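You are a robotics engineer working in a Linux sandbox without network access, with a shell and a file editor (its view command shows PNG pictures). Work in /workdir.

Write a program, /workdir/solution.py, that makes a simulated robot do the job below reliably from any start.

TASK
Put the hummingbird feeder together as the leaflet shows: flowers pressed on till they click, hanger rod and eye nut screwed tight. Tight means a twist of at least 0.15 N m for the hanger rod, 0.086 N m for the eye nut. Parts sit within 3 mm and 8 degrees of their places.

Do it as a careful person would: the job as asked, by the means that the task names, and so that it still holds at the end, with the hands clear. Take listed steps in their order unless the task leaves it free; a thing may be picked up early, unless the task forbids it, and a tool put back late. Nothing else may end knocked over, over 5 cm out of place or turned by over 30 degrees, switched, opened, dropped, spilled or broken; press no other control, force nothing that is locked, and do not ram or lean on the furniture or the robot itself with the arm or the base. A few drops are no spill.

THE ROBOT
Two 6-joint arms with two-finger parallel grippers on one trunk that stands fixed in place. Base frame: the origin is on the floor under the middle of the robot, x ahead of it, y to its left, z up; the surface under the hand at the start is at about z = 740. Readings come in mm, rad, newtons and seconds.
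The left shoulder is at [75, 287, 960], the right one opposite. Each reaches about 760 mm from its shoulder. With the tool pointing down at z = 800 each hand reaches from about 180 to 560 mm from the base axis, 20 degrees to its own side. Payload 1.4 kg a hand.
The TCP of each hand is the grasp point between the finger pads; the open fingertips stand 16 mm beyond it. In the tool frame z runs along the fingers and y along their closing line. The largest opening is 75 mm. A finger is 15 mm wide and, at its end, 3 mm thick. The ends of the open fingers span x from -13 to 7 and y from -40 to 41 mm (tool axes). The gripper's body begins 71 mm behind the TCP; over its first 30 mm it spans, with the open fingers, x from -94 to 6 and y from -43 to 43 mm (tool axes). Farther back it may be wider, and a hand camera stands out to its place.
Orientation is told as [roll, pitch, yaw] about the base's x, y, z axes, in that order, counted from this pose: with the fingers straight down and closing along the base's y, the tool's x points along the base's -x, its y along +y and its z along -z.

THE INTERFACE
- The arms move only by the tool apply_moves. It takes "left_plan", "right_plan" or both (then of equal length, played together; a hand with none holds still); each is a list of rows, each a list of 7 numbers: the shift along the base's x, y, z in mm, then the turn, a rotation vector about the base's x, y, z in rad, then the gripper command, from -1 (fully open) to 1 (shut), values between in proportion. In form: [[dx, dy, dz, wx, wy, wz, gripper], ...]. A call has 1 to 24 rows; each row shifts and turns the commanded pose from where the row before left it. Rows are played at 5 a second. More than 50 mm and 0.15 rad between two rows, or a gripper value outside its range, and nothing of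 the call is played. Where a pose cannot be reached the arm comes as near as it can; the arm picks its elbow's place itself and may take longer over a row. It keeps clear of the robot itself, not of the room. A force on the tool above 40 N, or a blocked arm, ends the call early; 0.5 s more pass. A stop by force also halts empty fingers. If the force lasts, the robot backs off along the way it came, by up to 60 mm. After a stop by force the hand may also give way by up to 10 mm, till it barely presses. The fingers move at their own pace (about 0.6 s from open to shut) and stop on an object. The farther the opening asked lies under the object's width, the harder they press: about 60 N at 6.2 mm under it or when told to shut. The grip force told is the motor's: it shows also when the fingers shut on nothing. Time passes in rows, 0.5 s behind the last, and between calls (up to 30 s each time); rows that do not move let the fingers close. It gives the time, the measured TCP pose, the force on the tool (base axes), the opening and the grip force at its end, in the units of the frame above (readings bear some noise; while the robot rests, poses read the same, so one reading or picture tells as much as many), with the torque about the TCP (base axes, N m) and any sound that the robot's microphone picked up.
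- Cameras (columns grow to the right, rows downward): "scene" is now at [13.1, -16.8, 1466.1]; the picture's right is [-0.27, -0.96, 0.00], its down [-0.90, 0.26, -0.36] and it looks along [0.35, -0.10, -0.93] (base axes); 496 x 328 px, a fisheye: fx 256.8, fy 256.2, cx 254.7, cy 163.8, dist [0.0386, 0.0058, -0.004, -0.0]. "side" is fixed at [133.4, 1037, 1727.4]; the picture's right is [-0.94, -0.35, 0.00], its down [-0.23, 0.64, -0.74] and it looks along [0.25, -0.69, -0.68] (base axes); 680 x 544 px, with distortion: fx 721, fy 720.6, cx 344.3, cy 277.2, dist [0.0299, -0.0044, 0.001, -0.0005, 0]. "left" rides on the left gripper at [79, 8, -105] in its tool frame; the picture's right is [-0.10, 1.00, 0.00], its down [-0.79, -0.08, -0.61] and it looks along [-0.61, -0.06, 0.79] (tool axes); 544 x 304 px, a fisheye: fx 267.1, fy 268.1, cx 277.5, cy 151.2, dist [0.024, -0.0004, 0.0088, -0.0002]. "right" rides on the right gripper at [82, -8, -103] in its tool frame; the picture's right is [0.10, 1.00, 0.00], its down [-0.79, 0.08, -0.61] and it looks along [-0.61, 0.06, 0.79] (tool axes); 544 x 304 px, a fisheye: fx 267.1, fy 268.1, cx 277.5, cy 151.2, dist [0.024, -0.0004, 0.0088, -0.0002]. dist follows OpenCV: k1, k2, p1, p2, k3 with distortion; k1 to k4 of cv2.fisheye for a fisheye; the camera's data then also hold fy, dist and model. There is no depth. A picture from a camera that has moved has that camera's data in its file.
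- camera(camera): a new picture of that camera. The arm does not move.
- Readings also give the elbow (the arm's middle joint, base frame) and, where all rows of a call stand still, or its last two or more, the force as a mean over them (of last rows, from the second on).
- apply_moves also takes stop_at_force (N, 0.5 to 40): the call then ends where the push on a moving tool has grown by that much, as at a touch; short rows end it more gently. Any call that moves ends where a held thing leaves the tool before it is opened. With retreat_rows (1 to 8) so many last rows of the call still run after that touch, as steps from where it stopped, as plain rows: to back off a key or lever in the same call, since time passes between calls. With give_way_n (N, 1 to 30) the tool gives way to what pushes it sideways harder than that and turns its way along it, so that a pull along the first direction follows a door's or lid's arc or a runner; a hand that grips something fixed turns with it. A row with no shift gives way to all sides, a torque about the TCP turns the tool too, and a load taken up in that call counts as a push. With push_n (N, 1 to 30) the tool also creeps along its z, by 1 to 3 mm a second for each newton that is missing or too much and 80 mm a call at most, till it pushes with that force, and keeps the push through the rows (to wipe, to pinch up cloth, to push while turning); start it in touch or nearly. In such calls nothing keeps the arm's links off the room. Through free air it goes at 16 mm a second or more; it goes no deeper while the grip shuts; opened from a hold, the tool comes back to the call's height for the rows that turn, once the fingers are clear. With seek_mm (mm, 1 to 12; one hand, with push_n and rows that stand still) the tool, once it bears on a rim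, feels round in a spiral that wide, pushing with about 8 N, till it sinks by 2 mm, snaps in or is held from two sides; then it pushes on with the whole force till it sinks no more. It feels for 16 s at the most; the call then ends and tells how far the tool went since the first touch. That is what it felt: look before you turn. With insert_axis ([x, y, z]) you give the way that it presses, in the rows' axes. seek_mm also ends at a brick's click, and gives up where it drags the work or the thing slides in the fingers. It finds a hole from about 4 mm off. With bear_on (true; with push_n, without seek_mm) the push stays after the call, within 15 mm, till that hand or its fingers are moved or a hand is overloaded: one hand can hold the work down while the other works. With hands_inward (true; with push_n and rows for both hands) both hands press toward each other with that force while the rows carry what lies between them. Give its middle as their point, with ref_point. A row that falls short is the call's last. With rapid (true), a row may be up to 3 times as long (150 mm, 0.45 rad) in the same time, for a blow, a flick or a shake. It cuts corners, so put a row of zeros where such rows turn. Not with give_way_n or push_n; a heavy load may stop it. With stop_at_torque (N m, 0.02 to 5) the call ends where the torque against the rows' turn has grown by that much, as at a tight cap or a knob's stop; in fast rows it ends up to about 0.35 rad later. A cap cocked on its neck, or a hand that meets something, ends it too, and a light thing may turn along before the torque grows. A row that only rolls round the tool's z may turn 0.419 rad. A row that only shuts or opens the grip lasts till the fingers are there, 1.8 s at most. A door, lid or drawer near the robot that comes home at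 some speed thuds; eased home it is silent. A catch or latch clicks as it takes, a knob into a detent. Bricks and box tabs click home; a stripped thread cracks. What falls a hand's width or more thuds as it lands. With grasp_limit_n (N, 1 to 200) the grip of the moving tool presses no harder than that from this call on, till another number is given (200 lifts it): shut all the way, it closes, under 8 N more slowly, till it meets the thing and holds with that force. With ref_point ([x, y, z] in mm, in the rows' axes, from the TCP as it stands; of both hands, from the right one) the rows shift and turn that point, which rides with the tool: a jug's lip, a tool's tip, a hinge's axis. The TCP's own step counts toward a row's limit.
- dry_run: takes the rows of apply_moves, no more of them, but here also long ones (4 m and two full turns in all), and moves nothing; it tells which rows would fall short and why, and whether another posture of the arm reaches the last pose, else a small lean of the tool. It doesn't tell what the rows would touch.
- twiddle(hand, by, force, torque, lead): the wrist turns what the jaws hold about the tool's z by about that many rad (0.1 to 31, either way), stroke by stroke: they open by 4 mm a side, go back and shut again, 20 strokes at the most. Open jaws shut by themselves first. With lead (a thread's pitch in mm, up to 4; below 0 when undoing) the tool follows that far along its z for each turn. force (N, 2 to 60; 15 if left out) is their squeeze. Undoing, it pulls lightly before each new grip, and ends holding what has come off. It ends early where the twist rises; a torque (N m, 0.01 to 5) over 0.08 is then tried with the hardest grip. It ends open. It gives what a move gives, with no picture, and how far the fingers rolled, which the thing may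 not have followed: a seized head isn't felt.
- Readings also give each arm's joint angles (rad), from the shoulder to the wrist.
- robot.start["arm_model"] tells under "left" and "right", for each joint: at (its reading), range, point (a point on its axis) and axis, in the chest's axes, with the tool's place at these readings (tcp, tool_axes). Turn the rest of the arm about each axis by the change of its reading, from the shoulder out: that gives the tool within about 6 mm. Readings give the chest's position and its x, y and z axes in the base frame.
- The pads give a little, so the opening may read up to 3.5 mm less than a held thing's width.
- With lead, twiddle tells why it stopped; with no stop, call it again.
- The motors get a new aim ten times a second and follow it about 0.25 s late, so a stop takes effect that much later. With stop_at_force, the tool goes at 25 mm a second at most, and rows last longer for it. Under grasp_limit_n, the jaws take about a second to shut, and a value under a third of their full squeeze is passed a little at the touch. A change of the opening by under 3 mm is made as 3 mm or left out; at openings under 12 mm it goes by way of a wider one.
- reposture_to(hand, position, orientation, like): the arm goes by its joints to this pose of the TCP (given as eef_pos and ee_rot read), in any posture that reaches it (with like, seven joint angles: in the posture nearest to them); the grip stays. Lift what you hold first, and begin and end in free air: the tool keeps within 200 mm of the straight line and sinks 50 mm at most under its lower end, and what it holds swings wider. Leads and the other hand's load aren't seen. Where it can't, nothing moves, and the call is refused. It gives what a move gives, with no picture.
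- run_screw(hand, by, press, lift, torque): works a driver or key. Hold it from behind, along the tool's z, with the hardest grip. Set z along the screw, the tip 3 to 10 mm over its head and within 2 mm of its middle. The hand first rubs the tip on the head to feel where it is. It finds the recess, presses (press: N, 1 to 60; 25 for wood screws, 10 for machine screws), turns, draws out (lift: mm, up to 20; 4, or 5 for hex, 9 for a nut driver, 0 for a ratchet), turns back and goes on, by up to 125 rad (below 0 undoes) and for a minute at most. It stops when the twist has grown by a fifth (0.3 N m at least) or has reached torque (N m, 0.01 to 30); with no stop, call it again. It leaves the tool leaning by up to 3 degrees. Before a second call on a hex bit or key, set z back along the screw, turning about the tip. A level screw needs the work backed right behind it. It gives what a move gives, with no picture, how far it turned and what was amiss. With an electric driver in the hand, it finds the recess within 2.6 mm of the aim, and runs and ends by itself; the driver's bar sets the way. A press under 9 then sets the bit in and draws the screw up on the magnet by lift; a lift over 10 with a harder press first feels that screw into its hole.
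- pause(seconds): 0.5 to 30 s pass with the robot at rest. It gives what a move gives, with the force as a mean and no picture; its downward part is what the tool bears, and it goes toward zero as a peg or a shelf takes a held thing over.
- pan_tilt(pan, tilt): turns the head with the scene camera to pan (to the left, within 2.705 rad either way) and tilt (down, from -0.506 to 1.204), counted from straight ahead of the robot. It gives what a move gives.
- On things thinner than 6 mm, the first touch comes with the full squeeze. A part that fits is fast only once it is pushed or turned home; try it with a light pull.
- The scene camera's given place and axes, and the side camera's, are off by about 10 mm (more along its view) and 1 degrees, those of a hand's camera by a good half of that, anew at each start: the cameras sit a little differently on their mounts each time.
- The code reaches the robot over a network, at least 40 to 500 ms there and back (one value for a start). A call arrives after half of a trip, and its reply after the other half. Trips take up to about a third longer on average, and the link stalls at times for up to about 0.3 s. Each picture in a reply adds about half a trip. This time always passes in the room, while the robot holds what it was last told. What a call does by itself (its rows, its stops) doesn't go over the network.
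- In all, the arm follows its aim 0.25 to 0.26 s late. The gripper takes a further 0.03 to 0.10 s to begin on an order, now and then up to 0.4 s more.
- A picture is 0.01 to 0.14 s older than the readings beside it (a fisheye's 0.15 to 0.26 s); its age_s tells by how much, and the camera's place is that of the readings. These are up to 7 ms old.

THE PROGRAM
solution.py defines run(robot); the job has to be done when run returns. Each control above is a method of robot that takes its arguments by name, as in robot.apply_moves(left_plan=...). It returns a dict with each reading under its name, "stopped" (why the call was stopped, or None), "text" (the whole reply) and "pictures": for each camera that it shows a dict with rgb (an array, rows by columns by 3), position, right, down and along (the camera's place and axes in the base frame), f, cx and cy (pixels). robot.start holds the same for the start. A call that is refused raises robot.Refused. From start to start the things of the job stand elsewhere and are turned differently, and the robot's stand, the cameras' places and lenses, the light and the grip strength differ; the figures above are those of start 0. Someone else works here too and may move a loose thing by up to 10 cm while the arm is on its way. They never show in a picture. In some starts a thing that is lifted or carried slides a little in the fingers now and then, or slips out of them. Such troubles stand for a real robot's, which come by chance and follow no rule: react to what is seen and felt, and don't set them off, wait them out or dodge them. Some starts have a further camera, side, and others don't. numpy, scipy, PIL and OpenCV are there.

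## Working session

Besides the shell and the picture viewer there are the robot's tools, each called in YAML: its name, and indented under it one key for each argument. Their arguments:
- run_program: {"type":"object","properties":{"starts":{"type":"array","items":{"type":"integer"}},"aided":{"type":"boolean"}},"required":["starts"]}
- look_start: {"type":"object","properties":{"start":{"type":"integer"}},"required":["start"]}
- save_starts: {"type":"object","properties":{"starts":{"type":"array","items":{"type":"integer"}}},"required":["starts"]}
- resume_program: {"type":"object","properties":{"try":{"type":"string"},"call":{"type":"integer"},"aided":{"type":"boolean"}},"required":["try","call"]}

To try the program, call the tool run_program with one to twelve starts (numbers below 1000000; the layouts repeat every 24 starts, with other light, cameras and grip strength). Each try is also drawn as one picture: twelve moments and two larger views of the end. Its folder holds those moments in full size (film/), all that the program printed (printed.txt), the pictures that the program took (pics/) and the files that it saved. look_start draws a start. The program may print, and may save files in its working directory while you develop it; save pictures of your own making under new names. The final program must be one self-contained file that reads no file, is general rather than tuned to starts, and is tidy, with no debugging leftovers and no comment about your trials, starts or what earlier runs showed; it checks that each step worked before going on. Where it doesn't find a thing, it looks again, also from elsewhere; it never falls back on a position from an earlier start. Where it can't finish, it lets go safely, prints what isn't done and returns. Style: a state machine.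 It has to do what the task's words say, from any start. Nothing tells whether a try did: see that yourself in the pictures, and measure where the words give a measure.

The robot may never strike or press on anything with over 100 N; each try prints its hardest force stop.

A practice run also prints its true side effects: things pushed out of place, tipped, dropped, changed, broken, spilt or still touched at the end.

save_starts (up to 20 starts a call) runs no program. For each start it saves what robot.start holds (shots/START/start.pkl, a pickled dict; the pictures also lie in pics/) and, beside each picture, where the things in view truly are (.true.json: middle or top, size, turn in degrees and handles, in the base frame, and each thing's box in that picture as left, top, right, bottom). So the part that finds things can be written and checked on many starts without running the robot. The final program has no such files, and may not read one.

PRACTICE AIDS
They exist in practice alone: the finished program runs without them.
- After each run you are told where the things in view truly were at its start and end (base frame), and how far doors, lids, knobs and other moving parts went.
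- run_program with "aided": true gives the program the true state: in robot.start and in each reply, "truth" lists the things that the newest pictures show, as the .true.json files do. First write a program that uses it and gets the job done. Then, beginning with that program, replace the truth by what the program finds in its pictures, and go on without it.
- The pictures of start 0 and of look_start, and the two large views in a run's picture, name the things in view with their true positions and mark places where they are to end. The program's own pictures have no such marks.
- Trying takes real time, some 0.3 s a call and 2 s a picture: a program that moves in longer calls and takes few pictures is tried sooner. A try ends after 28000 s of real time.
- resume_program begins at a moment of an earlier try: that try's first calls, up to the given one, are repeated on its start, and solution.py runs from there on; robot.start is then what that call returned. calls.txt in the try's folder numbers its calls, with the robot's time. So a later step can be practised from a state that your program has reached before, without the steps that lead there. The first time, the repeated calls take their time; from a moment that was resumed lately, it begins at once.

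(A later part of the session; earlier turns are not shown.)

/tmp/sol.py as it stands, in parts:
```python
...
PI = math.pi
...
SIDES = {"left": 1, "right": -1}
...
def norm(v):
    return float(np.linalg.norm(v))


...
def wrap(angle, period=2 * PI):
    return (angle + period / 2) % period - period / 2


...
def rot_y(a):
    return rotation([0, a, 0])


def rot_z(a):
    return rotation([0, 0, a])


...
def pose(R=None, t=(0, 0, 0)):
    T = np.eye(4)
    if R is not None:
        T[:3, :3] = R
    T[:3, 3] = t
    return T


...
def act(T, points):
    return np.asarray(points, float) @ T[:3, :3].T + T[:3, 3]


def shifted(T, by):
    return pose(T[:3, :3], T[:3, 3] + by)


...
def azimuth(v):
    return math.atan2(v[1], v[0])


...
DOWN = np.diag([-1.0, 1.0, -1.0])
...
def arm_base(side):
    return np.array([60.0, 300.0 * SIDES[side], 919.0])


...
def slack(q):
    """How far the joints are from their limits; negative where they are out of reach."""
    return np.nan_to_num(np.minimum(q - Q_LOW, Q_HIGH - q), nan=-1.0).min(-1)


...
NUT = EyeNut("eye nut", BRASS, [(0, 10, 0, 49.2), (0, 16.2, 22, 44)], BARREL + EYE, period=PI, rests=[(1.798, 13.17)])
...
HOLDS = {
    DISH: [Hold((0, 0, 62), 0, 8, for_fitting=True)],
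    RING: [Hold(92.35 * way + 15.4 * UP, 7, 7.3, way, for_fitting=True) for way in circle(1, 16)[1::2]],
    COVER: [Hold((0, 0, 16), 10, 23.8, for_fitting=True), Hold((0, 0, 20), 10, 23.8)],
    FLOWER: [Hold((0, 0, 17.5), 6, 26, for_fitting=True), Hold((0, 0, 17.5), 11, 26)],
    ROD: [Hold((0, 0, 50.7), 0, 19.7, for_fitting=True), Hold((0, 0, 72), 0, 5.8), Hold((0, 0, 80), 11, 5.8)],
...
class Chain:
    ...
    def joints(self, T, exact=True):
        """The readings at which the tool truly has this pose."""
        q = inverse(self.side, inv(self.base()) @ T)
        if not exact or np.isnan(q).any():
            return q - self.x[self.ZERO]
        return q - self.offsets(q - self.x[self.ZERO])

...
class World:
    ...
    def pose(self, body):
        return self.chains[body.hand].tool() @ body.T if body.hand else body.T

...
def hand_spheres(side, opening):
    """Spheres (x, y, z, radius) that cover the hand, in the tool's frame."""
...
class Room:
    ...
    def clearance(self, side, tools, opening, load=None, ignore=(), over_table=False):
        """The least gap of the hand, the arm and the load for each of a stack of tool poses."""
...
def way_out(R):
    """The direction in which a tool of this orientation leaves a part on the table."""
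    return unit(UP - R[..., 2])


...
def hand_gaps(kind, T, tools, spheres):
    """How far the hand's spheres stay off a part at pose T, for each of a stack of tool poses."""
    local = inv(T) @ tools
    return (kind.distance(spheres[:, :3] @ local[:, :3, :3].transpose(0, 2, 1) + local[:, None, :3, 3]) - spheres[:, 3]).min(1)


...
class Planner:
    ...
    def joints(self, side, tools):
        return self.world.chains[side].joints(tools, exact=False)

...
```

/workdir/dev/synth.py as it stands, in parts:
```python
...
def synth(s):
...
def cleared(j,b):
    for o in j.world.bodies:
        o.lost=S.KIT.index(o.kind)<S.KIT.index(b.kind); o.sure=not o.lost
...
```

```bash
cd /workdir && cat src/p1_geometry.py src/p6_room.py src/p3_parts.py
```

```text
"""Put the hummingbird feeder together.

A Kalman filter learns the arms' true geometry and the parts' poses from the outlines seen by the cameras.
A state machine then takes the parts in the leaflet's order, fits each one and checks it by sight and feel.
Lengths are in mm, angles in rad, poses are 4 x 4 matrices.
"""
import itertools
import math
import re

import cv2
import numpy as np

PI = math.pi
TABLE_Z = 740.0
UP = np.array([0.0, 0.0, 1.0])
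SIDES = {"left": 1, "right": -1}


class Trouble(Exception):
    """A step did not go as it should."""


# ---------------------------------------------------------------- rigid motions

def norm(v):
    return float(np.linalg.norm(v))


def unit(v):
    v = np.asarray(v, float)
    return v / np.maximum(np.linalg.norm(v, axis=-1, keepdims=True), 1e-12)


def wrap(angle, period=2 * PI):
    return (angle + period / 2) % period - period / 2


def skew(v):
    return np.array([[0.0, -v[2], v[1]], [v[2], 0.0, -v[0]], [-v[1], v[0], 0.0]])


def rotation(vector):
    return cv2.Rodrigues(np.array(vector, float))[0]


def rotvec(R):
    v = np.array([R[2, 1] - R[1, 2], R[0, 2] - R[2, 0], R[1, 0] - R[0, 1]]) / 2
    sine, cosine = norm(v), (np.trace(R) - 1) / 2
    if sine < 1e-6:
        return v if cosine > 0 else PI * unit((R + np.eye(3))[np.argmax(np.diag(R))])
    return v * math.atan2(sine, cosine) / sine


def rot_x(a):
    return rotation([a, 0, 0])


def rot_y(a):
    return rotation([0, a, 0])


def rot_z(a):
    return rotation([0, 0, a])


def turn_onto(a, b):
    """The smallest rotation that takes direction a to direction b."""
    axis = np.cross(a, b)
    angle = math.atan2(norm(axis), np.dot(a, b))
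    return rotation((unit(axis) if norm(axis) > 1e-9 else unit(np.cross(a, [0.6, 0.8, 0]))) * angle)


def pose(R=None, t=(0, 0, 0)):
    T = np.eye(4)
    if R is not None:
        T[:3, :3] = R
    T[:3, 3] = t
    return T


def inv(T):
    return pose(T[:3, :3].T, -T[:3, :3].T @ T[:3, 3])


def act(T, points):
    return np.asarray(points, float) @ T[:3, :3].T + T[:3, 3]


def shifted(T, by):
    return pose(T[:3, :3], T[:3, 3] + by)


def nudged(T, step):
    """T shifted by step[:3] and turned by step[3:] about its own origin."""
    return pose(rotation(step[3:]) @ T[:3, :3], T[:3, 3] + step[:3])


def difference(A, B):
    """The step that nudges B onto A."""
    return np.r_[A[:3, 3] - B[:3, 3], rotvec(A[:3, :3] @ B[:3, :3].T)]


def lever(offset):
    """Carries a small step over to a point that lies at this offset."""
    M = np.eye(6)
    M[:3, 3:] = -skew(offset)
    return M


def both(R):
    return np.kron(np.eye(2), R)


def lean(T):
    """The angle between a pose's z axis and the vertical."""
    return math.acos(min(1.0, max(-1.0, T[2, 2])))


def azimuth(v):
    return math.atan2(v[1], v[0])


def circle(radius, count, z=0.0):
    a = np.arange(count) * 2 * PI / count
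    return np.c_[radius * np.cos(a), radius * np.sin(a), np.full(count, z)]


# ---------------------------------------------------------------- arm kinematics

DOWN = np.diag([-1.0, 1.0, -1.0])
Q_HOME = np.array([0, 0, PI / 2, PI / 2, PI / 2, 0])
Q_LOW = np.array([-2.583, -1.535, 0.26, -1.535, 0.035, -2.059])
Q_HIGH = np.array([3.019, 2.059, 3.054, 1.535, 3.106, 2.059])
JOINT_POINTS = np.array([[60, 0, 919], [80, 0, 960], [80, 0, 1224], [325, 0, 1284], [325, 0, 1210], [325, 0, 1174.7]])


def arm_base(side):
    return np.array([60.0, 300.0 * SIDES[side], 919.0])


def forward(side, q):
    """The tool's pose, and its step for a small turn of each joint."""
    s = SIDES[side]
    axes = np.array([[0, 0, -s], [0, 1, 0], [0, 1, 0], [0, 1, 0], [s, 0, 0], [0, 0, s]], float)
    points = JOINT_POINTS + [0, 300 * s, 0]
    T = np.eye(4)
    for j in range(6):
        R = rotation(axes[j] * (q[j] - Q_HOME[j]))
        joint = pose(R, points[j] - R @ points[j])
        points[j], axes[j] = act(T, points[j]), T[:3, :3] @ axes[j]
        T = T @ joint
    T = T @ pose(DOWN, [281, 300 * s, 1043.7])
    return T, np.vstack([np.cross(axes, T[:3, 3] - points).T, axes.T])


def inverse(side, T):
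    """Joint angles for one pose or a stack of poses; NaN where the arm is too short."""
    s = SIDES[side]
    R = T[..., :3, :3]
    wrist = T[..., :3, 3] - 44 * R[..., 0] - 166.3 * R[..., 2] - [60, 300 * s, 960]
    swing = np.arctan2(wrist[..., 1], wrist[..., 0])
    cos, sin = np.cos(swing)[..., None], np.sin(swing)[..., None]
    ahead, across = cos * R[..., 0, :] + sin * R[..., 1, :], cos * R[..., 1, :] - sin * R[..., 0, :]
    pitch = np.arctan2(-ahead[..., 2], -R[..., 2, 2])
    sway = np.arcsin(np.clip(across[..., 2], -1, 1))
    roll = np.arctan2(-across[..., 0], across[..., 1])
    out = np.hypot(wrist[..., 0], wrist[..., 1]) - 20 + 74 * np.sin(pitch)
    up = wrist[..., 2] + 74 * np.cos(pitch)
    span, upper, fore = np.hypot(out, up), 264.0, math.hypot(245, 60)
    with np.errstate(invalid="ignore"):
        shoulder = np.arctan2(out, up) - np.arccos((upper ** 2 + span ** 2 - fore ** 2) / (2 * upper * span))
        elbow = np.arccos((span ** 2 - upper ** 2 - fore ** 2) / (2 * upper * fore)) - math.atan2(245, 60)
    return np.stack([-s * swing, shoulder, PI / 2 + elbow, PI / 2 + pitch - shoulder - elbow,
                     PI / 2 + s * sway, s * roll], -1)


def slack(q):
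    """How far the joints are from their limits; negative where they are out of reach."""
    return np.nan_to_num(np.minimum(q - Q_LOW, Q_HIGH - q), nan=-1.0).min(-1)


def stance(side, swing, radius, height, tilt=0.0, sway=0.0, roll=0.0):
    """Joint angles for a tool pose given round the arm's base; swing counts toward the other arm."""
    s = SIDES[side]
    R = rot_z(-s * swing)
    place = arm_base(side) * [1, 1, 0] + R @ [radius, 0, height]
    return inverse(side, pose(R @ rot_y(-tilt) @ rot_x(s * sway) @ rot_z(s * roll) @ DOWN, place))


def joints_read(side, reading):
    """The joint readings, refined with the more finely told tool pose."""
    q = np.array(reading[side + "_joint angles"])[[0, 1, 3, 4, 5, 6]]
    roll, pitch, yaw = reading[side + "_ee_rot"]
    told = pose(rot_z(yaw) @ rot_y(pitch) @ rot_x(roll) @ DOWN, reading[side + "_eef_pos"])
    T, J = forward(side, q)
    weight = 1 / np.array([0.05] * 3 + [3e-4] * 3)
    A = np.vstack([J * weight[:, None], np.eye(6) / 3e-4])
    return q + np.linalg.lstsq(A, np.r_[difference(told, T) * weight, np.zeros(6)], rcond=None)[0]


# ---------------------------------------------------------------- what stands in the way

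LEAFLET_SLOPE = 1.1
ROOMY = 12.0


def hand_spheres(side, opening):
    """Spheres (x, y, z, radius) that cover the hand, in the tool's frame."""
    spheres = []
    for z in (16.4, 12, 7, 1, -6, -14, -24, -34, -45, -58):
        back = np.interp(-z, [-16.6, -3.6, 71], [-3.9, -15.3, -83.4])
        thickness = np.interp(-z, [-16, 11.6, 43], [2.8, 7.2, 19.3])
        spheres += [[x, sign * (opening / 2 + y), z, 0] for x in np.linspace(back, 7.3, int((7.3 - back) / (8 - z / 5)) + 2)
                    for y in (0, thickness) for sign in (-1, 1)]
    spheres += [[x, y, -86, 15] for x in np.linspace(-79, -9, 5) for y in np.linspace(-28, 28, 4)]
    spheres += [[x, y, z, 3] for x in (-94, -44, 6) for y in (-43, 0, 43) for z in (-71, -101)]
    beside = 8 * SIDES[side]
    return np.array(spheres + [[-44, 0, -125, 45], [-44, 0, -170, 45], [10, 0, -120, 25], [45, 0, -125, 20],
                               [84, beside, -132, 22], [79, beside, -105, 8]], float)


def forearm_points(side, q):
    """Points along the forearm and wrist for a stack of joint angles."""
    pitch = q[:, 1] + q[:, 2] - PI / 2
    elbow = 20 + 41j + 264j * np.exp(-1j * q[:, 1])
    wrist = elbow + (245 + 60j) * np.exp(-1j * pitch)
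    points = np.c_[np.linspace(elbow, wrist, 6, axis=1), wrist - 40j * np.exp(-1j * (pitch + q[:, 3] - PI / 2))]
    swing = -SIDES[side] * q[:, :1]
    return arm_base(side) + np.stack([points.real * np.cos(swing), points.real * np.sin(swing), points.imag], -1)


def box_distance(points, low, high):
    outside = np.maximum(np.subtract(low, points), points - high)
    return np.linalg.norm(np.maximum(outside, 0), axis=-1) + np.minimum(outside.max(-1), 0)


class Room:
    """The table, the leaflet and the rod's block as the head has seen them, and the clearance from all things."""

    def __init__(self, world, views):
        self.world = world
        cameras = [world.camera_frame(view)[0] for view in views]

        def merged(image, height=0):
            total, count = (sum(table_map(view, camera, pick(view), height) for view, camera in zip(views, cameras))
                            for pick in (image, lambda view: 1 - view.blind))
            return total / np.maximum(count, 1e-3)

        table = merged(lambda view: view.colour[TABLE])
        self.inset = self.find_table(table)
        self.leaflet = self.find_leaflet(merged(lambda view: view.colour[WHITE]) - table)
        self.block = self.find_block(merged(lambda view: view.colour[WOOD], 13))

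    @staticmethod
    def find_table(table):
        """A map of how far each place lies inside the table's edge."""
        patches = cv2.morphologyEx(np.uint8(table > 0.5), cv2.MORPH_OPEN, np.uint8(band(0, 20)))
        contour = max(cv2.findContours(patches, cv2.RETR_EXTERNAL, cv2.CHAIN_APPROX_SIMPLE)[0], key=cv2.contourArea)
        top = cv2.fillConvexPoly(np.zeros_like(patches), cv2.convexHull(contour), 1)
        return GRID * cv2.distanceTransform(top, cv2.DIST_L2, 3)

    @staticmethod
    def find_leaflet(paper):
        """The pose of the middle of the leaflet's lower edge, with x pointing behind it."""
        best = -np.inf, None
        for turn in np.arange(-1.2, 1.21, 0.03):
            depth, along = np.moveaxis(offsets(270) @ rot_z(turn)[:2, :2], -1, 0)
            patches = ((abs(depth - 18) < 16) & (abs(along) < 208), (abs(depth + 18) < 16) & (abs(along) < 208),
                       (abs(depth - 12) < 12) & (abs(abs(along) - 240) < 22))
            mask = sum(weight * patch / patch.sum() for weight, patch in zip((1, -0.6, -0.4), patches))
            match = cv2.filter2D(np.float32(paper), -1, np.float32(mask), borderType=cv2.BORDER_CONSTANT)
            match *= np.linalg.norm(PLANE, axis=-1) > 450
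            if match.max() > best[0]:
                best = match.max(), pose(rot_z(turn), [*PLANE.reshape(-1, 2)[match.argmax()], TABLE_Z])
        return best[1]

    def find_block(self, wood):
        """The pose of the block in which the rod stands."""
        rod = next((body for body in self.world.known() if body.socketed), None)
        if rod is None:
            return None
        reach = PLANE - rod.T[:2, 3]
        weight = (wood > 0.5) & (abs(np.linalg.norm(reach, axis=-1) - 60) < 28)
        way = rot_z(azimuth(reach[weight].sum(0)))
        return pose(way, [*(rod.T[:2, 3] + 30 * way[:2, 0]), TABLE_Z])

    def inside_table(self, spots):
        return sample(self.inset, (np.asarray(spots) - PLANE[0, 0])[..., ::-1] / GRID)

    def furniture_gap(self, points):
        """How far points lie outside the margins round the leaflet, the block and the robot's own stand."""
        x, y, z = np.moveaxis(act(inv(self.leaflet), points), -1, 0)
        face = z * math.cos(LEAFLET_SLOPE) - x * math.sin(LEAFLET_SLOPE)
        gap = np.minimum(np.max([face, abs(y) - 212, z - 270, x - 200], 0) - 8,
                         box_distance(points, [-100, -435, 0], [172, 435, 862]) - 8)
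        if self.block is not None:
            gap = np.minimum(gap, box_distance(act(inv(self.block), points), [-55, -25, 0], [55, 25, 13]) - 2)
        return gap

    def gap(self, points, radii, ignore=()):
        """For each row of spheres, how far they stay outside the margins round the furniture and the parts."""
        gaps = (self.furniture_gap(points) - radii).min(-1)
        for body in self.world.bodies:
            if (body.sure or not body.lost) and not body.hand and body not in ignore:
                local = act(inv(body.T), points)
                near = (np.linalg.norm(local - body.kind.middle, axis=-1) - radii).min(-1) < body.kind.span + 45
                margin = 2 if body.sure else 8
                gaps[near] = np.minimum(gaps[near], (body.kind.distance(local[near]) - radii).min(-1) - margin)
        return gaps

    def clearance(self, side, tools, opening, load=None, ignore=(), over_table=False):
        """The least gap of the hand, the arm and the load for each of a stack of tool poses."""
        spheres = hand_spheres(side, opening)
        if load is not None:
            spheres = np.vstack([spheres, np.pad(act(load.T, load.kind.cloud()), ((0, 0), (0, 1)))])
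        points = spheres[:, :3] @ tools[:, :3, :3].transpose(0, 2, 1) + tools[:, None, :3, 3]
        links = forearm_points(side, np.nan_to_num(self.world.chains[side].joints(tools, exact=False)))
        points, radii = np.hstack([points, links]), np.r_[spheres[:, 3], np.full(links.shape[1], 45)]
        gaps = self.gap(points, radii, ignore)
        return np.minimum(gaps, (points[..., 2] - radii).min(-1) - TABLE_Z) if over_table else gaps

    def route(self, side, goal, opening, load=None):
        """Joint angles by which the arm gets to the goal, keeping low where that is clear."""
        chain, best = self.world.chains[side], None
        for rise, radius in itertools.product((0, 800, 840, 880, 930, 980, 1040), (800, 480, 330)):
            ends = [self.raised(side, q, rise, radius) for q in (chain.q, goal)]
            path = np.array([chain.q, *ends, goal])
            legs = [np.linspace(a, b, int(abs(b - a).max() / 0.06) + 2)[1:] for a, b in zip(path, path[1:])]
            tools = np.array([chain.tool(q, exact=False) for q in np.vstack(legs)])
            gaps = self.clearance(side, tools, opening, load, over_table=True)
            steps = np.linalg.norm(np.diff(tools[:, :3, 3], axis=0, prepend=tools[:1, :3, 3]), axis=1) + 2
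            crowding = steps @ np.maximum(2 * ROOMY - gaps, 0) ** 2 / 40
            cost = steps.sum() + crowding + 500 * max(0, min(3, gaps[0], gaps[-1]) - gaps.min())
            if best is None or cost < best[0]:
                best = cost, path[1:], gaps.min() - min(0, gaps[0], gaps[-1])
            if crowding < 25 and cost == best[0]:
                break
        if best[2] < -3:
            raise Trouble(f"the {side} arm finds no clear way")
        return best[1]

    def raised(self, side, q, height, radius):
        """The joint angles with the tool lifted to at least this height and drawn in to at most this radius."""
        T = forward(side, q)[0]
        out = (T[:3, 3] - arm_base(side)) * [1, 1, 0]
        for further in range(0, 200, 25):
            inward = unit(out) * (max(0, norm(out) - radius) + further)
            lifted = inverse(side, shifted(T, UP * max(0, height - T[2, 3]) - inward))
            if slack(lifted) > -1e-3:
                return lifted
        return q


# ---------------------------------------------------------------- the parts

class Kind:
    """What is known of a part beforehand.

    The plain shape is round; the full one has the spokes, pegs or petals, which repeat by the period.
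    The hull is a set of rings round it, each from an inner to an outer radius and from one height to another.
    Each rest is a tilt about x and the height of the part's origin when it lies so on the table.
    """

    def __init__(self, name, colour, hull, plain, full=None, period=0.0, rests=()):
        self.name, self.colour, self.hull, self.period = name, colour, np.array(hull, float), period
        self.plain, self.full = plain, full or plain
        self.rests = [(0.0, 0.0), *rests]
        self.radius, self.height = self.hull[:, 1].max(), self.hull[:, 3].max()
        self.middle = UP * self.height / 2
        self.span = math.hypot(self.radius, self.height / 2)

    def distance(self, points):
        """How far points in the part's frame lie outside its hull."""
        r, z = np.hypot(points[..., :1], points[..., 1:2]), points[..., 2:]
        inner, outer, low, high = self.hull.T
        across, along = np.maximum(np.where(inner > 0, inner - r, -99), r - outer), np.maximum(low - z, z - high)
        return (np.hypot(np.maximum(across, 0), np.maximum(along, 0)) + np.minimum(np.maximum(across, along), 0)).min(-1)

    def cloud(self):
        """Points all over the hull."""
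        return np.vstack([circle(r, int(r / 2.6) + 4, z) for inner, outer, low, high in self.hull
                          for r in np.linspace(inner, outer, int((outer - inner) / 18) + 2)
                          for z in np.linspace(low, high, int((high - low) / 18) + 2)])


class EyeNut(Kind):
    def distance(self, points):
        barrel = np.maximum(np.hypot(points[..., 0], points[..., 1]) - 10, abs(points[..., 2] - 7.6) - 7.6)
        eye = np.hypot(np.hypot(points[..., 0], points[..., 2] - 33) - 13.4, points[..., 1]) - 2.8
        return np.minimum(barrel, eye)

    def cloud(self):
        return np.vstack([circle(10, 8), circle(10, 8, 15.2), act(EYE[0].T, circle(16.2, 12))])


def ring_of(count, profile, colour, T, flush=-1):
    return [Lathe(profile, colour, pose(rot_z(2 * PI * k / count)) @ T, flush) for k in range(count)]


PEG_CIRCLE = 44.0
HOOPS = [Lathe([(66.8, 0), (71.15, 0), (71.15, 8.45), (66.8, 8.45), (66.8, 0)], GREEN),
         Lathe([(90.8, 11.4), (93.9, 11.4), (96, 13.5), (96, 17.4), (93.9, 19.5), (90.8, 19.5), (88.7, 17.4),
                (88.7, 13.5), (90.8, 11.4)], GREEN)]
SPOKES = ring_of(8, [(2.6, 0), (2.6, 22.9)], GREEN, pose(rot_y(1.06), [71, 0, 3.3]))
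LID = [Lathe([(4.24, 0), (65.9, 0), (65.9, 3), (11.9, 6), (11.9, 24), (4.24, 24), (4.24, 0)], RED)]
PEGS = ring_of(5, [(8.8, 2), (8.8, 8), (3.33, 8), (3.33, 13.6), (2.5, 14.6), (0, 14.6)], RED, pose(t=[PEG_CIRCLE, 0, 0]))
CALYX = [(3.3, 6), (3.3, 0), (7.87, 0), (7.87, 9.1), (12.3, 17.45)]
PETALS = ring_of(5, [(0, 17.45), (6.28, 17.45), (6.28, 18.3), (0, 18.3)], YELLOW, pose(t=[7.28, 0, 0]), 2)
BARREL = [Lathe([(4.17, 3), (4.17, 0), (9.85, 0), (9.85, 15.4), (4.6, 19), (0, 19)], BRASS)]
EYE = [Lathe(circle(2.7, 12)[[*range(12), 0], :2] + [13.5, 0], BRASS, pose(rot_x(PI / 2), [0, 0, 33]))]
ROD_SOCKET = [Lathe([(30, 0), (30, 8), (13.5, 8)], -1)]

DISH = Kind("dish", RED, [(0, 73, 0, 24), (0, 64.4, 0, 36), (0, 4, 0, 73)], [
    Lathe([(0, 0), (46.6, 0), (63, 19.5)], -1),
    Lathe([(63, 19.5), (73, 19.8), (73, 23.7), (64.4, 23.7), (64.4, 35.6), (61.2, 35.6),
           (61.2, 20.1), (44.4, 3.9), (8.6, 3.9), (6.7, 35.8), (0, 35.8)], RED),
    Lathe([(0, 35.8), (4, 35.8), (4, 72), (3, 73), (0, 73)], BRASS)])
RING = Kind("perch ring", GREEN, [(66.8, 71.2, 0, 8.5), (88.7, 96, 11.4, 19.5)], HOOPS, HOOPS + SPOKES, PI / 4)
COVER = Kind("cover", RED, [(0, 66, 0, 6), (35, 53, 0, 14.6), (0, 11.9, 0, 24)], LID, LID + PEGS, 2 * PI / 5)
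FLOWER = Kind("flower", YELLOW, [(0, 7.9, 0, 18.3), (0, 13.5, 13, 18.3)],
              [Lathe(CALYX + [(12.8, 17.5), (12.8, 18.3), (0, 18.3)], YELLOW)],
              [Lathe(CALYX + [(3.5, 17.5), (3.5, 18.4), (1.8, 18.4), (1.8, 10)], YELLOW, flush=6)] + PETALS,
              2 * PI / 5, [(PI, 18.3), (1.29, 7.56)])
ROD = Kind("hanger rod", BRASS, [(0, 13, 0, 22), (0, 4, 0, 105), (0, 9.9, 49.6, 51.8)], [
    Lathe([(4.2, 5), (4.2, 0), (13, 0), (13, 19.2), (3.95, 24.6), (3.95, 49.6), (9.85, 49.6), (9.85, 51.8), (2.9, 51.8),
           (2.9, 104.2), (2.1, 105), (0, 105)], BRASS)], rests=[(1.67, 14.85)])
GUARD = Kind("rain guard", WHITE, [(0, 70, 0, 9), (0, 50, 0, 17), (0, 11.9, 0, 34)], [
    Lathe([(3.2, 15), (68, 0), (70.1, 0), (70.1, 2.7), (44.5, 13.8), (11.9, 18.6), (11.9, 34), (3.2, 34), (3.2, 15)], WHITE)])
MOAT = Kind("ant moat", GREEN, [(0, 23, 0, 23.2)], [
    Lathe([(3.4, 0), (20.75, 0), (22.9, 21.3), (19.7, 21.3), (18.75, 3.3), (8.07, 3.3), (8.07, 23.2), (3.4, 23.2),
           (3.4, 0)], GREEN)], rests=[(PI, 23.2), (1.47, 20.65)])
NUT = EyeNut("eye nut", BRASS, [(0, 10, 0, 49.2), (0, 16.2, 22, 44)], BARREL + EYE, period=PI, rests=[(1.798, 13.17)])
KIT = [DISH, RING, COVER, FLOWER, FLOWER, FLOWER, FLOWER, FLOWER, ROD, GUARD, MOAT, NUT]


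class Hold:
    """A way to grasp a part: at a point that lies so deep beyond the TCP, with the fingers so far apart.

    Without a closing direction they may close any way across the part's axis; slant is how far they may be off it.
    A low hold lies so near the table that it is taken with the fingers' corners resting there.
    """

    def __init__(self, point, depth, width, closing=None, slant=0.0, for_fitting=False, low=False):
        self.point, self.in_tool = np.array(point, float), np.array([3.9 if low else depth / 10, 0, depth])
        self.width, self.closing, self.slant, self.for_fitting, self.low = width, closing, slant, for_fitting, low


HOLDS = {
    DISH: [Hold((0, 0, 62), 0, 8, for_fitting=True)],
    RING: [Hold(92.35 * way + 15.4 * UP, 7, 7.3, way, for_fitting=True) for way in circle(1, 16)[1::2]],
    COVER: [Hold((0, 0, 16), 10, 23.8, for_fitting=True), Hold((0, 0, 20), 10, 23.8)],
    FLOWER: [Hold((0, 0, 17.5), 6, 26, for_fitting=True), Hold((0, 0, 17.5), 11, 26)],
    ROD: [Hold((0, 0, 50.7), 0, 19.7, for_fitting=True), Hold((0, 0, 72), 0, 5.8), Hold((0, 0, 80), 11, 5.8)],
    GUARD: [Hold((0, 0, 27), 10, 23.8, for_fitting=True), Hold((0, 0, 30), 10, 23.8)],
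    MOAT: [Hold((0, 0, 20), 3, 45.6, for_fitting=True), Hold((0, 0, 19), 11, 45.6)],
    NUT: [Hold((0, 0, 36), 0, 5.6, (0, 1, 0), for_fitting=True), Hold((0, 0, 33), 12.7, 32.4, (1, 0, 0), low=True),
          Hold((0, 0, 7), 10, 20, (1, 0, 0), 0.3), Hold((0, 0, 11.2), 10, 22.4, (0, 0, 1), 0.4)]}


class Body:
    """One part. Its pose is told in the tool's frame while a hand holds it, else in the base frame."""

    def __init__(self, kind, slot):
        self.kind, self.slot = kind, slot
        self.T = None
        self.hand = None
        self.rest = int(kind is NUT)
        self.lost = True
        self.sure = False
        self.turn_known = False
        self.turn_matters = bool(kind.period)
        self.fitted = False
        self.buried = False
        self.socketed = kind is ROD
        self.extras = []

    def shape(self, detailed=True):
        own = self.kind.full + self.extras if detailed and self.turn_known else self.kind.plain
        return own + ROD_SOCKET * self.socketed

    def take_on(self, other, place):
        """Adds the shape of a part that stands fast and upright at this place on it."""
        T = pose(rot_z(azimuth(self.T[:3, :3].T @ other.T[:3, 0])), place)
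        self.extras += [Lathe(lathe.profile, lathe.colour, M, lathe.flush) for lathe, M in placed(other.shape(), T)]
        other.buried = True
```

```bash
cd /workdir && cat dev/synth.py dev/trace.py dev/ed.py dev/ck.py dev/build.py; cat /tmp/t3.py; ls runs | tail -20
```

```text
# a Job for a saved start with the parts at their true places (planning tests)
import sys,json,glob,math; sys.path.insert(0,'/workdir/dev')
from ck import *
NAMES={'nectar dish':S.DISH,'perch ring':S.RING,'feeder cover':S.COVER,'feeding flower':S.FLOWER,'hanger rod':S.ROD,'rain guard':S.GUARD,'ant moat':S.MOAT,'eye nut':S.NUT}
def synth(s):
    r=Fake(); r.start=pickle.load(open(f'/workdir/shots/{s}/start.pkl','rb')); j=S.Job(r); S.D['job']=j; w=j.world; T=[]
    for f in sorted(glob.glob(f'/workdir/shots/{s}/pics/*.true.json')):
        for t in json.load(open(f))['things']:
            if t['name'] in NAMES and all(S.norm(np.subtract(t['centre'],u['centre']))>8 for u in T): T.append(t)
    for t in T:
        k=NAMES[t['name']]; b=next(b for b in w.bodies if b.kind is k and b.lost); tilt,h=k.rests[b.rest]
        R=S.rot_z(math.radians(t['yaw']))@S.rot_x(tilt); p=np.array(t['centre'])-R@k.middle; p[2]=740+h+5*b.socketed
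        w.place(b,S.pose(R,p),S.FIRM); b.sure=True
    v=j.sight.view('scene',r.start['pictures']['scene']); j.room=S.Room(w,[v]); j.planner=S.Planner(w,j.room)
    rod=next(t for t in T if t['name']=='hanger rod'); way=S.rot_z(math.radians(rod['yaw'])); j.room.block=S.pose(way,[*(np.array(rod['centre'][:2])+30*way[:2,0]),740])
    import os
    for d in sorted(glob.glob('/workdir/runs/0[1-9]*_start*/ck')):
        if int(d.split('start')[1][:-3])%24==s and d>'/workdir/runs/018':
            j.room.leaflet=load(d.split('/')[-2],min(int(f[:-4]) for f in os.listdir(d))).room.leaflet; S.D['job']=j; break
    return j
def cleared(j,b):
    for o in j.world.bodies:
        o.lost=S.KIT.index(o.kind)<S.KIT.index(b.kind); o.sure=not o.lost
def shake(j,rng):
    for c in j.world.chains.values(): c.x=S.Chain.MEAN+np.r_[S.Chain.SPREAD[:24]*rng.standard_normal(24),np.zeros(15)]
def show(g): return g and f'{g.side[0]} h{S.HOLDS[g.kind].index(g.hold)} lean {math.acos(-g.R[2,2]):.2f} cant {g.R[2,1]:.2f} c{g.cost:.1f}'
if __name__=='__main__':
    import time
    for s in map(int,sys.argv[2:]):
        j=synth(s); rng=np.random.default_rng(s); print(s,'leaflet',j.room.leaflet[:2,3])
        for b in j.world.bodies:
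            d=min(S.norm(S.act(b.T,b.kind.middle)[:2]-S.arm_base(x)[:2]) for x in S.SIDES)
            if d>635 or b.kind is S.NUT:
                out=[]; t=time.time(); cleared(j,b)
                for k in range(int(sys.argv[1])):
                    shake(j,rng); g=j.planner.grasp(b,S.SIDES,0)
                    out.append(show(g) if g or not b.rest else f'[{show(j.planner.grasp(b,S.SIDES,b.rest))}]')
                print(f'   {S.short(b)} {d:.0f} {(time.time()-t)/len(out):.1f}s',' | '.join(map(str,out)),flush=True)


# DEV-ONLY tracing
import pickle, time, traceback, os, functools
np.set_printoptions(precision=1,suppress=True,linewidth=200)
LIMIT=[1150,4200]
class Watchdog(Exception): pass
class Logged:
    def __init__(s, robot):
        s.t0 = time.time()
        s._r = robot; s.start = robot.start; s.Refused = robot.Refused; s.log = [('start', {}, s.slim(robot.start))]
    def slim(s, r):
        r = dict(r); r['pictures'] = {k: {a: b for a, b in p.items() if a != 'rgb'} for k, p in r.get('pictures', {}).items()}
        return r
    def __getattr__(s, n):
        if n.startswith('_'): raise AttributeError(n)
        f = getattr(s._r, n)
        def g(**kw):
            if len(s.log) > LIMIT[0] or time.time() - s.t0 > LIMIT[1]: raise Watchdog(f'watchdog after {len(s.log)} calls')
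            r = f(**kw); s.log.append((n, kw, s.slim(r)))
            snd=[l for l in r['text'].split('\n') if n=='apply_moves' and not l.startswith(('left_','right_','chest','head ','t:','left joints','right joints','stopped'))]
            if snd or r.get('stopped'): tr('   !!',snd,r.get('stopped'))
            return r
        return g
D={'job':None,'out':[],'base':0}
def ncall(): return len(D['job'].rig.robot.log)-1+D['base']
def tr(*a):
    D['out'].append(f"{ncall():4d} "+' '.join(str(x) for x in a))
def short(b): return b.kind.name.split()[-1][:4]+(str(D['job'].world.bodies.index(b)-2) if b.kind is FLOWER else '')
def rel():
    j=D['job']; b=j.world.held()
    b=b or (j.step.body if j.step.body.fitted else None)
    if b is None or b is not j.step.body or j.step.support is None or (j.rest is not None and not b.fitted): return ''
    T=j.world.pose(b); p=T[:3,3]-j.step.place(0)
    return f"rel {p[0]:.2f} {p[1]:.2f} h {p[2]:.2f} tilt {T[0,2]*1e3:.0f} {T[1,2]*1e3:.0f}" if norm(p[:2])<30 else ''
def wrapm(cls,name,after):
    old=getattr(cls,name)
    @functools.wraps(old)
    def f(self,*a,**k):
        r=old(self,*a,**k); after(self,r,*a,**k); return r
    setattr(cls,name,f)
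FITS=[]
wrapm(Sight,'fit',lambda s,r,view,cam,body,T,C: FITS.append((body,r)))
_study=Job.study
def study(self,view,first,any_rest):
    FITS.clear(); t=time.time(); r=_study(self,view,first,any_rest); d={}
    for b,f in FITS:
        if f.count and b in first: d.setdefault(b,[]).append(f)
    b=self.world.held()
    tr('  look',view.name,f'{time.time()-t:.1f}s',' '.join(f"{short(b)}:{v[0].score:.2f}/{v[0].count}/{v[0].surprise:.1f}"+('' if b in r else 'X') for b,v in d.items()),f'+{len(r)}',
       'lost '+','.join(short(b) for b in self.world.bodies if b.lost) if any(b.lost for b in self.world.bodies) else '',
       f"inhand {b.T[:3,3]} {b.T[:3,2]*1e3}" if b else '',rel())
    return r
Job.study=study
def fz(a): return a.rig.reading.get(a.side+'_mean force',a.rig.reading[a.side+'_force'])
wrapm(Arm,'dip',lambda s,r,*a: tr('  dip',rel(),fz(s)))
wrapm(Arm,'settle',lambda s,r,goal,point,*a,**k: tr('  settled',difference(goal@pose(t=point),s.tool()@pose(t=point))*[1,1,1,1e3,1e3,1e3],rel()))
wrapm(Arm,'glide',lambda s,r,T,**k: tr('  glide',difference(T,s.tool())[:3],rel(),fz(s)) if k.get('force') is not None or k.get('free')==False else 0)
wrapm(Arm,'set_fingers',lambda s,r,*a: tr('  fingers',s.span,s.opening,s.rig.reading[s.side+'_gripper_force'],rel()))
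wrapm(Arm,'push',lambda s,r,q,f: tr('  push %.0f'%norm(f),rel(),fz(s)) if norm(f) else 0)
TW=[]
wrapm(Arm,'swivel',lambda s,r,*a,**k: TW.append('%.2f(%.0f)'%(s.twist(),fz(s)[2])) if 'force' in k else 0)
wrapm(Job,'screw',lambda s,r: (tr('  twists',' '.join(TW),'turned %.1f'%s.step.thread.turned,rel()),TW.clear()))
wrapm(Planner,'choose_site',lambda s,r,*a: tr('  site',s.site))
wrapm(Planner,'berth',lambda s,r,*a: tr('  berth',r[0],r[1][:,2]*10))
def state(name):
    old=getattr(Job,name)
    def f(self):
        g=self.grasp
        D['state']=name
        if name not in ('choose','make_room','screw') and not (name=='regrip' and self.step.thread and self.step.thread.turned>4): tr(name.upper(),short(self.body) if self.body else '',f"t={self.rig.reading['t']:.0f}",*((g.side,'rest',self.rest,'hold',g.hold.point,f'lean {math.acos(-g.R[2,2]):.2f} cant {g.R[2,1]:.2f} cost {g.cost:.1f}') if name=='pick' else ()))
        if name in ('choose','press','fit','regrip','set_down','recover','leave'):
            r=self.rig.robot; n=ncall(); self.rig.robot=None; rd=self.rig.reading; self.rig.reading=r.slim(rd)
            os.makedirs('ck',exist_ok=True); pickle.dump((name,Pk.dumps(self)),open(f'ck/{n}.pkl','wb')); self.rig.robot=r
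        try: return old(self)
        except Exception as e: tr('TROUBLE',repr(e)); raise
    f.__name__=name; setattr(Job,name,f)
class Pk:
    """pickles with this module's classes and constants by name"""
    @staticmethod
    def table():
        G=globals(); t={k:v for k,v in G.items() if isinstance(v,(type,Kind)) and (isinstance(v,Kind) or v.__module__==Job.__module__)}
        t.update({f'hold {k.name} {i}':h for k,hs in HOLDS.items() for i,h in enumerate(hs)}); return t
    @staticmethod
    def dumps(o):
        import io,copyreg; ids={id(v):k for k,v in Pk.table().items()}; f=io.BytesIO()
        class P(pickle.Pickler):
            def persistent_id(s,x): return ids.get(id(x))
        P(f,2).dump(o); return f.getvalue()
    @staticmethod
    def loads(b):
        import io; t=Pk.table()
        class U(pickle.Unpickler):
            def persistent_load(s,k): return t[k]
        return U(io.BytesIO(b)).load()
for _n in ('survey','choose','find','pick','set_down','fit','press','screw','recover','inspect','make_room','find_feeder','regrip','leave','finish'):
    if hasattr(Job,_n): state(_n)
RESUME=None
def run(robot):
    robot=Logged(robot); t0=time.time()
    try:
        if RESUME:
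            name,b=pickle.load(open(RESUME[0],'rb')); job=D['job']=Pk.loads(b); job.rig.robot=robot; D['base']=int(RESUME[0].split('/')[-1][:-4])
            job.survey=getattr(job,RESUME[1] or name)
        else: job=D['job']=Job(robot)
        job.run()
    except Exception: tr(traceback.format_exc()); print(traceback.format_exc()[-500:])
    finally:
        tr('END t=%.0f'%D['job'].rig.reading['t'],' '.join(f'{short(b)}:{D["job"].world.pose(b)[:3,3]}' for b in D['job'].world.known() if b.kind is not FLOWER))
        pickle.dump(robot.log,open('log.pkl','wb')); open('trace.txt','w').write('\n'.join(D['out'])+'\n'); print(f'real {time.time()-t0:.0f}s cpu {time.process_time():.0f}s')
def sub(f,a,b,n=1):
    f='/workdir/'+(f if '/' in f else 'src/'+[x for x in __import__('os').listdir('/workdir/src') if x.startswith(f)][0])
    s=open(f).read(); assert s.count(a)>=1,(f,a); assert n==0 or s.count(a)==1,('many',f,a); open(f,'w').write(s.replace(a,b))
import sys,pickle; sys.path.insert(0,'/workdir/dev'); import build
open('/tmp/sol.py','w').write(build.source()+open('/workdir/dev/trace.py').read()); sys.path.insert(0,'/tmp'); import sol as S
import numpy as np
class Fake:
    log=[0]; Refused=RuntimeError
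def load(run,n):
    name,b=pickle.load(open(f'/workdir/runs/{run}/ck/{n}.pkl','rb')); j=S.Pk.loads(b); S.D['job']=j; j.rig.robot=Fake(); return j
_load=load
def load(run,n):
    j=_load(run,n)
    for b in j.world.bodies: b.__dict__.setdefault('extras',[])
    return j
import glob,sys
def source(upto='z'): return ''.join(open(f).read() for f in sorted(glob.glob('/workdir/src/p*.py')) if f.split('/')[-1][:2]<=upto)
def module(upto='z'):
    open('/tmp/sol.py','w').write(source(upto)); sys.path.insert(0,'/tmp'); import sol; return sol
if __name__=='__main__':
    open('/workdir/solution.py','w').write(source()+''.join(open('/workdir/dev/'+f).read() for f in sys.argv[1:]))
import sys,time; sys.path.insert(0,'/workdir/dev')
from synth import *
for s,k in ((1,S.NUT),(1,S.MOAT),(9,S.NUT),(11,S.NUT),(16,S.NUT),(23,S.NUT),(18,S.MOAT),(21,S.FLOWER),(19,S.ROD),(10,S.ROD)):
    j=synth(s); b=max((b for b in j.world.bodies if b.kind is k),key=lambda b:min(S.norm(b.T[:2,3]-S.arm_base(x)[:2]) for x in S.SIDES)); cleared(j,b); out=[]; t=time.time()
    for dx in (0,-5,-10,-15,-20):
        for c in j.world.chains.values(): c.x[c.BASE.start]=dx
        g=j.planner.grasp(b,S.SIDES,0); out.append(show(g) if g or not b.rest else f'[{show(j.planner.grasp(b,S.SIDES,b.rest))}]')
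    print(s,S.short(b),'%.1fs'%((time.time()-t)/5),' | '.join(map(str,out)).replace('lean ','').replace('cant ',''))
017_start1
017_start2
017_start4
017_start5
017_start7
017_start8
018_start1
018_start2
018_start4
018_start5
018_start7
018_start8
019_start10
019_start11
019_start12
019_start13
019_start19
019_start4
019_start7
019_start9
```

```bash
cd /workdir && cat > /tmp/t4.py <<'EOF'
import sys,time; sys.path.insert(0,'/workdir/dev')
from synth import *
from sol import *
np.set_printoptions(precision=2,suppress=True,linewidth=200)
for s,k in ((9,S.NUT),(11,S.NUT),(16,S.NUT),(23,S.NUT)):
    j=synth(s); b=j.world.bodies[11]; cleared(j,b); T=b.T
    side=min(SIDES,key=lambda x:norm(T[:2,3]-arm_base(x)[:2]))
    rad=azimuth(T[:3,3]-arm_base(side))
    print('L',s,side,'origin',T[:3,3],'dist',norm(T[:2,3]-arm_base(side)[:2]),'axis off radial',wrap(azimuth(T[:3,2])-rad),'eye',norm(act(T,[0,0,33])[:2]-arm_base(side)[:2]))
    for hi,hold in enumerate(HOLDS[NUT]):
        if hi==0: continue
        way=T[:3,:3]@hold.closing; best=[]
        for c in azimuth(way)+np.array([0,PI]):
          for sl in np.linspace(-1,1,5)*hold.slant if hold.slant else [0]:
            for tilt in np.arange(0.7,1.15,0.025):
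                R=rot_z(c+sl-PI/2)@rot_y(-tilt)@DOWN
                tool=pose(R,act(T,hold.point)-R@hold.in_tool)
                q=j.planner.joints(side,tool[None])[0]
                if slack(q)<=0: continue
                op=hold.width+14+16*hold.slant
                sp=hand_spheres(side,op); h=act(tool,sp[:,:3])[:,2]-740-sp[:,3]; tip=sp[:,2]>0
                own=min(hand_gaps(NUT,T,tool[None],sp)[0],hand_gaps(NUT,T,tool[None],hand_spheres(side,op-11))[0])
                best.append((tilt,sl,q[2],h[tip].min(),h[~tip].min(),own,j.room.clearance(side,tool[None],op,ignore=[b])[0]))
        best.sort(key=lambda r:(r[0],abs(r[1])))
        print('  hold',hi,len(best)); 
        for r in best[:3]: print('     tilt,slant,q3,tip,body,own,room',np.array(r))
EOF
python /tmp/t4.py
```

```text
L 9 left origin [739.87 288.28 753.17] dist 679.9718257988571 axis off radial 1.151704093233941 eye 693.6774565530453
  hold 1 0
  hold 2 0
  hold 3 42
     tilt,slant,q3,tip,body,own,room [ 0.83  0.2   0.28  1.68 16.88 -1.22  1.24]
     tilt,slant,q3,tip,body,own,room [ 0.83  0.4   0.49  1.68 16.88 -1.35 -2.87]
     tilt,slant,q3,tip,body,own,room [ 0.85  0.2   0.52  1.69 16.47 -1.2   1.21]
L 11 left origin [766.41 223.21 753.17] dist 710.5684370542266 axis off radial 1.9932421401016915 eye 698.0026990813986
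  hold 1 0
  hold 2 0
  hold 3 22
     tilt,slant,q3,tip,body,own,room [ 0.93 -0.4   0.39  1.76  7.82 -1.7  15.45]
     tilt,slant,q3,tip,body,own,room [ 0.95 -0.2   0.42  1.8   3.73 -0.8  14.49]
     tilt,slant,q3,tip,body,own,room [ 0.95 -0.4   0.54  1.8   3.73 -1.74 14.62]
L 16 left origin [729.2  482.48 753.17] dist 693.6305498441718 axis off radial 1.6536528942470277 eye 691.712117295836
  hold 1 0
  hold 2 0
  hold 3 52
     tilt,slant,q3,tip,body,own,room [ 0.85  0.    0.33  1.69 16.47  1.67 59.01]
     tilt,slant,q3,tip,body,own,room [ 0.88  0.    0.53  1.71 15.96  1.74 57.12]
     tilt,slant,q3,tip,body,own,room [ 0.88 -0.2   0.5   1.71 15.96 -0.63 60.04]
L 23 left origin [695.96 551.62 753.17] dist 683.9306093369804 axis off radial -3.012199524237711 eye 652.0606817455341
  hold 1 18
     tilt,slant,q3,tip,body,own,room [ 0.7   0.    0.61  0.72 17.85  1.76 57.11]
     tilt,slant,q3,tip,body,own,room [ 0.72  0.    0.71  0.71 17.48  1.76 56.72]
     tilt,slant,q3,tip,body,own,room [ 0.75  0.    0.79  0.71 17.1   1.77 56.33]
  hold 2 70
     tilt,slant,q3,tip,body,own,room [ 0.78  0.    0.28  2.61 18.62  3.9  60.99]
     tilt,slant,q3,tip,body,own,room [ 0.78 -0.15  0.38  2.61 18.62  2.76 66.05]
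     tilt,slant,q3,tip,body,own,room [ 0.8   0.    0.53  2.61 18.22  3.91 60.61]
  hold 3 0
```

```bash
cd /workdir && grep -h "PICK nut" runs/01[89]*/trace.txt | awk '{$1="";$4="";print}' | sort | uniq -c | sort -rn | head -24; cat > /tmp/t5.py <<'EOF'
import sys,time; sys.path.insert(0,'/workdir/dev')
from synth import *
from sol import *
np.set_printoptions(precision=2,suppress=True,linewidth=200)
for s,k in ((21,S.FLOWER),(18,S.MOAT)):
    j=synth(s); b=max((b for b in j.world.bodies if b.kind is k),key=lambda b:min(S.norm(b.T[:2,3]-S.arm_base(x)[:2]) for x in S.SIDES)); cleared(j,b); T=b.T
    side=min(SIDES,key=lambda x:norm(T[:2,3]-arm_base(x)[:2]))
    rad=azimuth(T[:3,3]-arm_base(side))
    print('L',s,side,'origin',T[:3,3],'dist',norm(T[:2,3]-arm_base(side)[:2]))
    for hold in HOLDS[k][1:]:
        best=[]
        for roll in (0,0.25,-0.25):
            for tilt in np.arange(0.7,1.15,0.025):
                R=rot_z(rad)@rot_y(-tilt)@rot_z(roll)@DOWN
                tool=pose(R,act(T,hold.point)-R@hold.in_tool)
                reach=max([d for d in range(-60,60) if slack(j.planner.joints(side,shifted(tool,d*rot_z(rad)[:,0])[None])[0])>0],default=-99)
                if reach<0: continue
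                op=hold.width+14
                sp=hand_spheres(side,op); h=act(tool,sp[:,:3])[:,2]-740-sp[:,3]; tip=sp[:,2]>0
                own=min(hand_gaps(k,T,tool[None],sp)[0],hand_gaps(k,T,tool[None],hand_spheres(side,op-11))[0])
                ab=shifted(tool,45*way_out(R))
                if h[~tip].min()>-1: print('   roll,tilt,spare,tip,body,own,room,above',np.array([roll,tilt,reach,h[tip].min(),h[~tip].min(),own,j.room.clearance(side,tool[None],op,ignore=[b])[0],slack(j.planner.joints(side,ab[None])[0])]),j.planner.joints(side,tool[None])[0][1:4])
EOF
python /tmp/t5.py
```

```text
    753  PICK nut  right rest 1 hold [ 0. 0. 33.] lean 0.05 cant 0.00 cost 0.4
    558  PICK nut  left rest 1 hold [ 0. 0. 33.] lean 0.00 cant 0.00 cost 0.4
     28  PICK nut  left rest 1 hold [ 0. 0. 33.] lean 0.05 cant 0.00 cost 0.4
      4  PICK nut  right rest 1 hold [ 0. 0. 33.] lean 0.05 cant 0.00 cost 0.5
      4  PICK nut  left rest 1 hold [ 0. 0. 33.] lean 0.10 cant 0.00 cost 0.4
      3  PICK nut  right rest None hold [ 0. 0. 36.] lean 0.00 cant 0.00 cost 0.0
      3  PICK nut  left rest 1 hold [ 0. 0. 33.] lean 0.00 cant 0.00 cost 0.5
      2  PICK nut  left rest None hold [ 0. 0. 36.] lean 0.00 cant 0.00 cost 0.0
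      2  PICK nut  left rest 1 hold [ 0. 0. 11.2] lean 0.05 cant 0.00 cost 0.5
      2  PICK nut  left rest 0 hold [ 0. 0. 36.] lean 0.10 cant 0.00 cost 0.0
      1  PICK nut  right rest 1 hold [0. 0. 7.] lean 0.50 cant 0.00 cost 1.3
      1  PICK nut  right rest 1 hold [ 0. 0. 11.2] lean 0.50 cant 0.00 cost 1.2
      1  PICK nut  right rest 0 hold [ 0. 0. 33.] lean 0.90 cant 0.00 cost 6.1
      1  PICK nut  right rest 0 hold [ 0. 0. 33.] lean 0.90 cant 0.00 cost 4.1
      1  PICK nut  right rest 0 hold [ 0. 0. 33.] lean 0.90 cant 0.00 cost 3.6
      1  PICK nut  left rest 1 hold [0. 0. 7.] lean 0.60 cant 0.00 cost 1.5
      1  PICK nut  left rest 1 hold [0. 0. 7.] lean 0.45 cant 0.00 cost 1.1
      1  PICK nut  left rest 1 hold [0. 0. 7.] lean 0.15 cant 0.00 cost 0.5
      1  PICK nut  left rest 1 hold [0. 0. 7.] lean 0.05 cant 0.00 cost 0.6
      1  PICK nut  left rest 1 hold [0. 0. 7.] lean 0.00 cant 0.00 cost 0.4
      1  PICK nut  left rest 1 hold [ 0. 0. 33.] lean 0.20 cant 0.00 cost 0.5
      1  PICK nut  left rest 1 hold [ 0. 0. 11.2] lean 0.60 cant 0.00 cost 1.7
      1  PICK nut  left rest 1 hold [ 0. 0. 11.2] lean 0.50 cant 0.00 cost 1.4
      1  PICK nut  left rest 1 hold [ 0. 0. 11.2] lean 0.15 cant 0.00 cost 0.5
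L 21 right origin [ 762. -144.  740.] dist 719.1244676688452
   roll,tilt,spare,tip,body,own,room,above [  0.     1.     2.     9.37   3.01   1.   -17.29   0.6 ] [1.54 0.43 0.17]
   roll,tilt,spare,tip,body,own,room,above [  0.25   1.     2.     4.78   6.84   0.37 -13.46   0.61] [1.53 0.46 0.16]
   roll,tilt,spare,tip,body,own,room,above [  0.25   1.03   6.     4.74   2.77   0.36 -17.53   0.67] [1.48 0.57 0.06]
   roll,tilt,spare,tip,body,own,room,above [-0.25  1.    2.    4.78  3.51  0.37 -4.11  0.61] [1.53 0.46 0.16]
   roll,tilt,spare,tip,body,own,room,above [-0.25  1.03  6.    4.74 -0.61  0.36 -5.21  0.67] [1.48 0.57 0.06]
L 18 right origin [ 773. -252.  740.] dist 714.6138817571347
   roll,tilt,spare,tip,body,own,room,above [ 0.    0.98  2.   10.84  8.63  1.3  31.01  0.6 ] [1.52 0.45 0.2 ]
   roll,tilt,spare,tip,body,own,room,above [ 0.    1.    6.   10.87  4.51  1.3  31.08  0.66] [1.47 0.57 0.1 ]
   roll,tilt,spare,tip,body,own,room,above [ 0.    1.03 10.   10.9   0.38  1.3  31.16  0.71] [1.44 0.65 0.03]
   roll,tilt,spare,tip,body,own,room,above [ 0.25  0.98  3.    4.32 12.4  -0.87 12.29  0.61] [1.51 0.47 0.18]
   roll,tilt,spare,tip,body,own,room,above [ 0.25  1.    7.    4.24  8.34 -0.9  12.4   0.67] [1.46 0.58 0.09]
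   roll,tilt,spare,tip,body,own,room,above [ 0.25  1.03 11.    4.17  4.27 -0.93 12.5   0.72] [1.44 0.66 0.02]
   roll,tilt,spare,tip,body,own,room,above [ 0.25  1.05 15.    4.11  0.2  -0.95 12.61  0.77] [ 1.41  0.73 -0.05]
   roll,tilt,spare,tip,body,own,room,above [-0.25  0.98  3.    4.32  9.13 -0.87 32.14  0.61] [1.51 0.47 0.18]
   roll,tilt,spare,tip,body,own,room,above [-0.25  1.    7.    4.24  5.01 -0.9  32.17  0.67] [1.46 0.58 0.09]
   roll,tilt,spare,tip,body,own,room,above [-0.25  1.03 11.    4.17  0.89 -0.93 32.21  0.72] [1.44 0.66 0.02]
```

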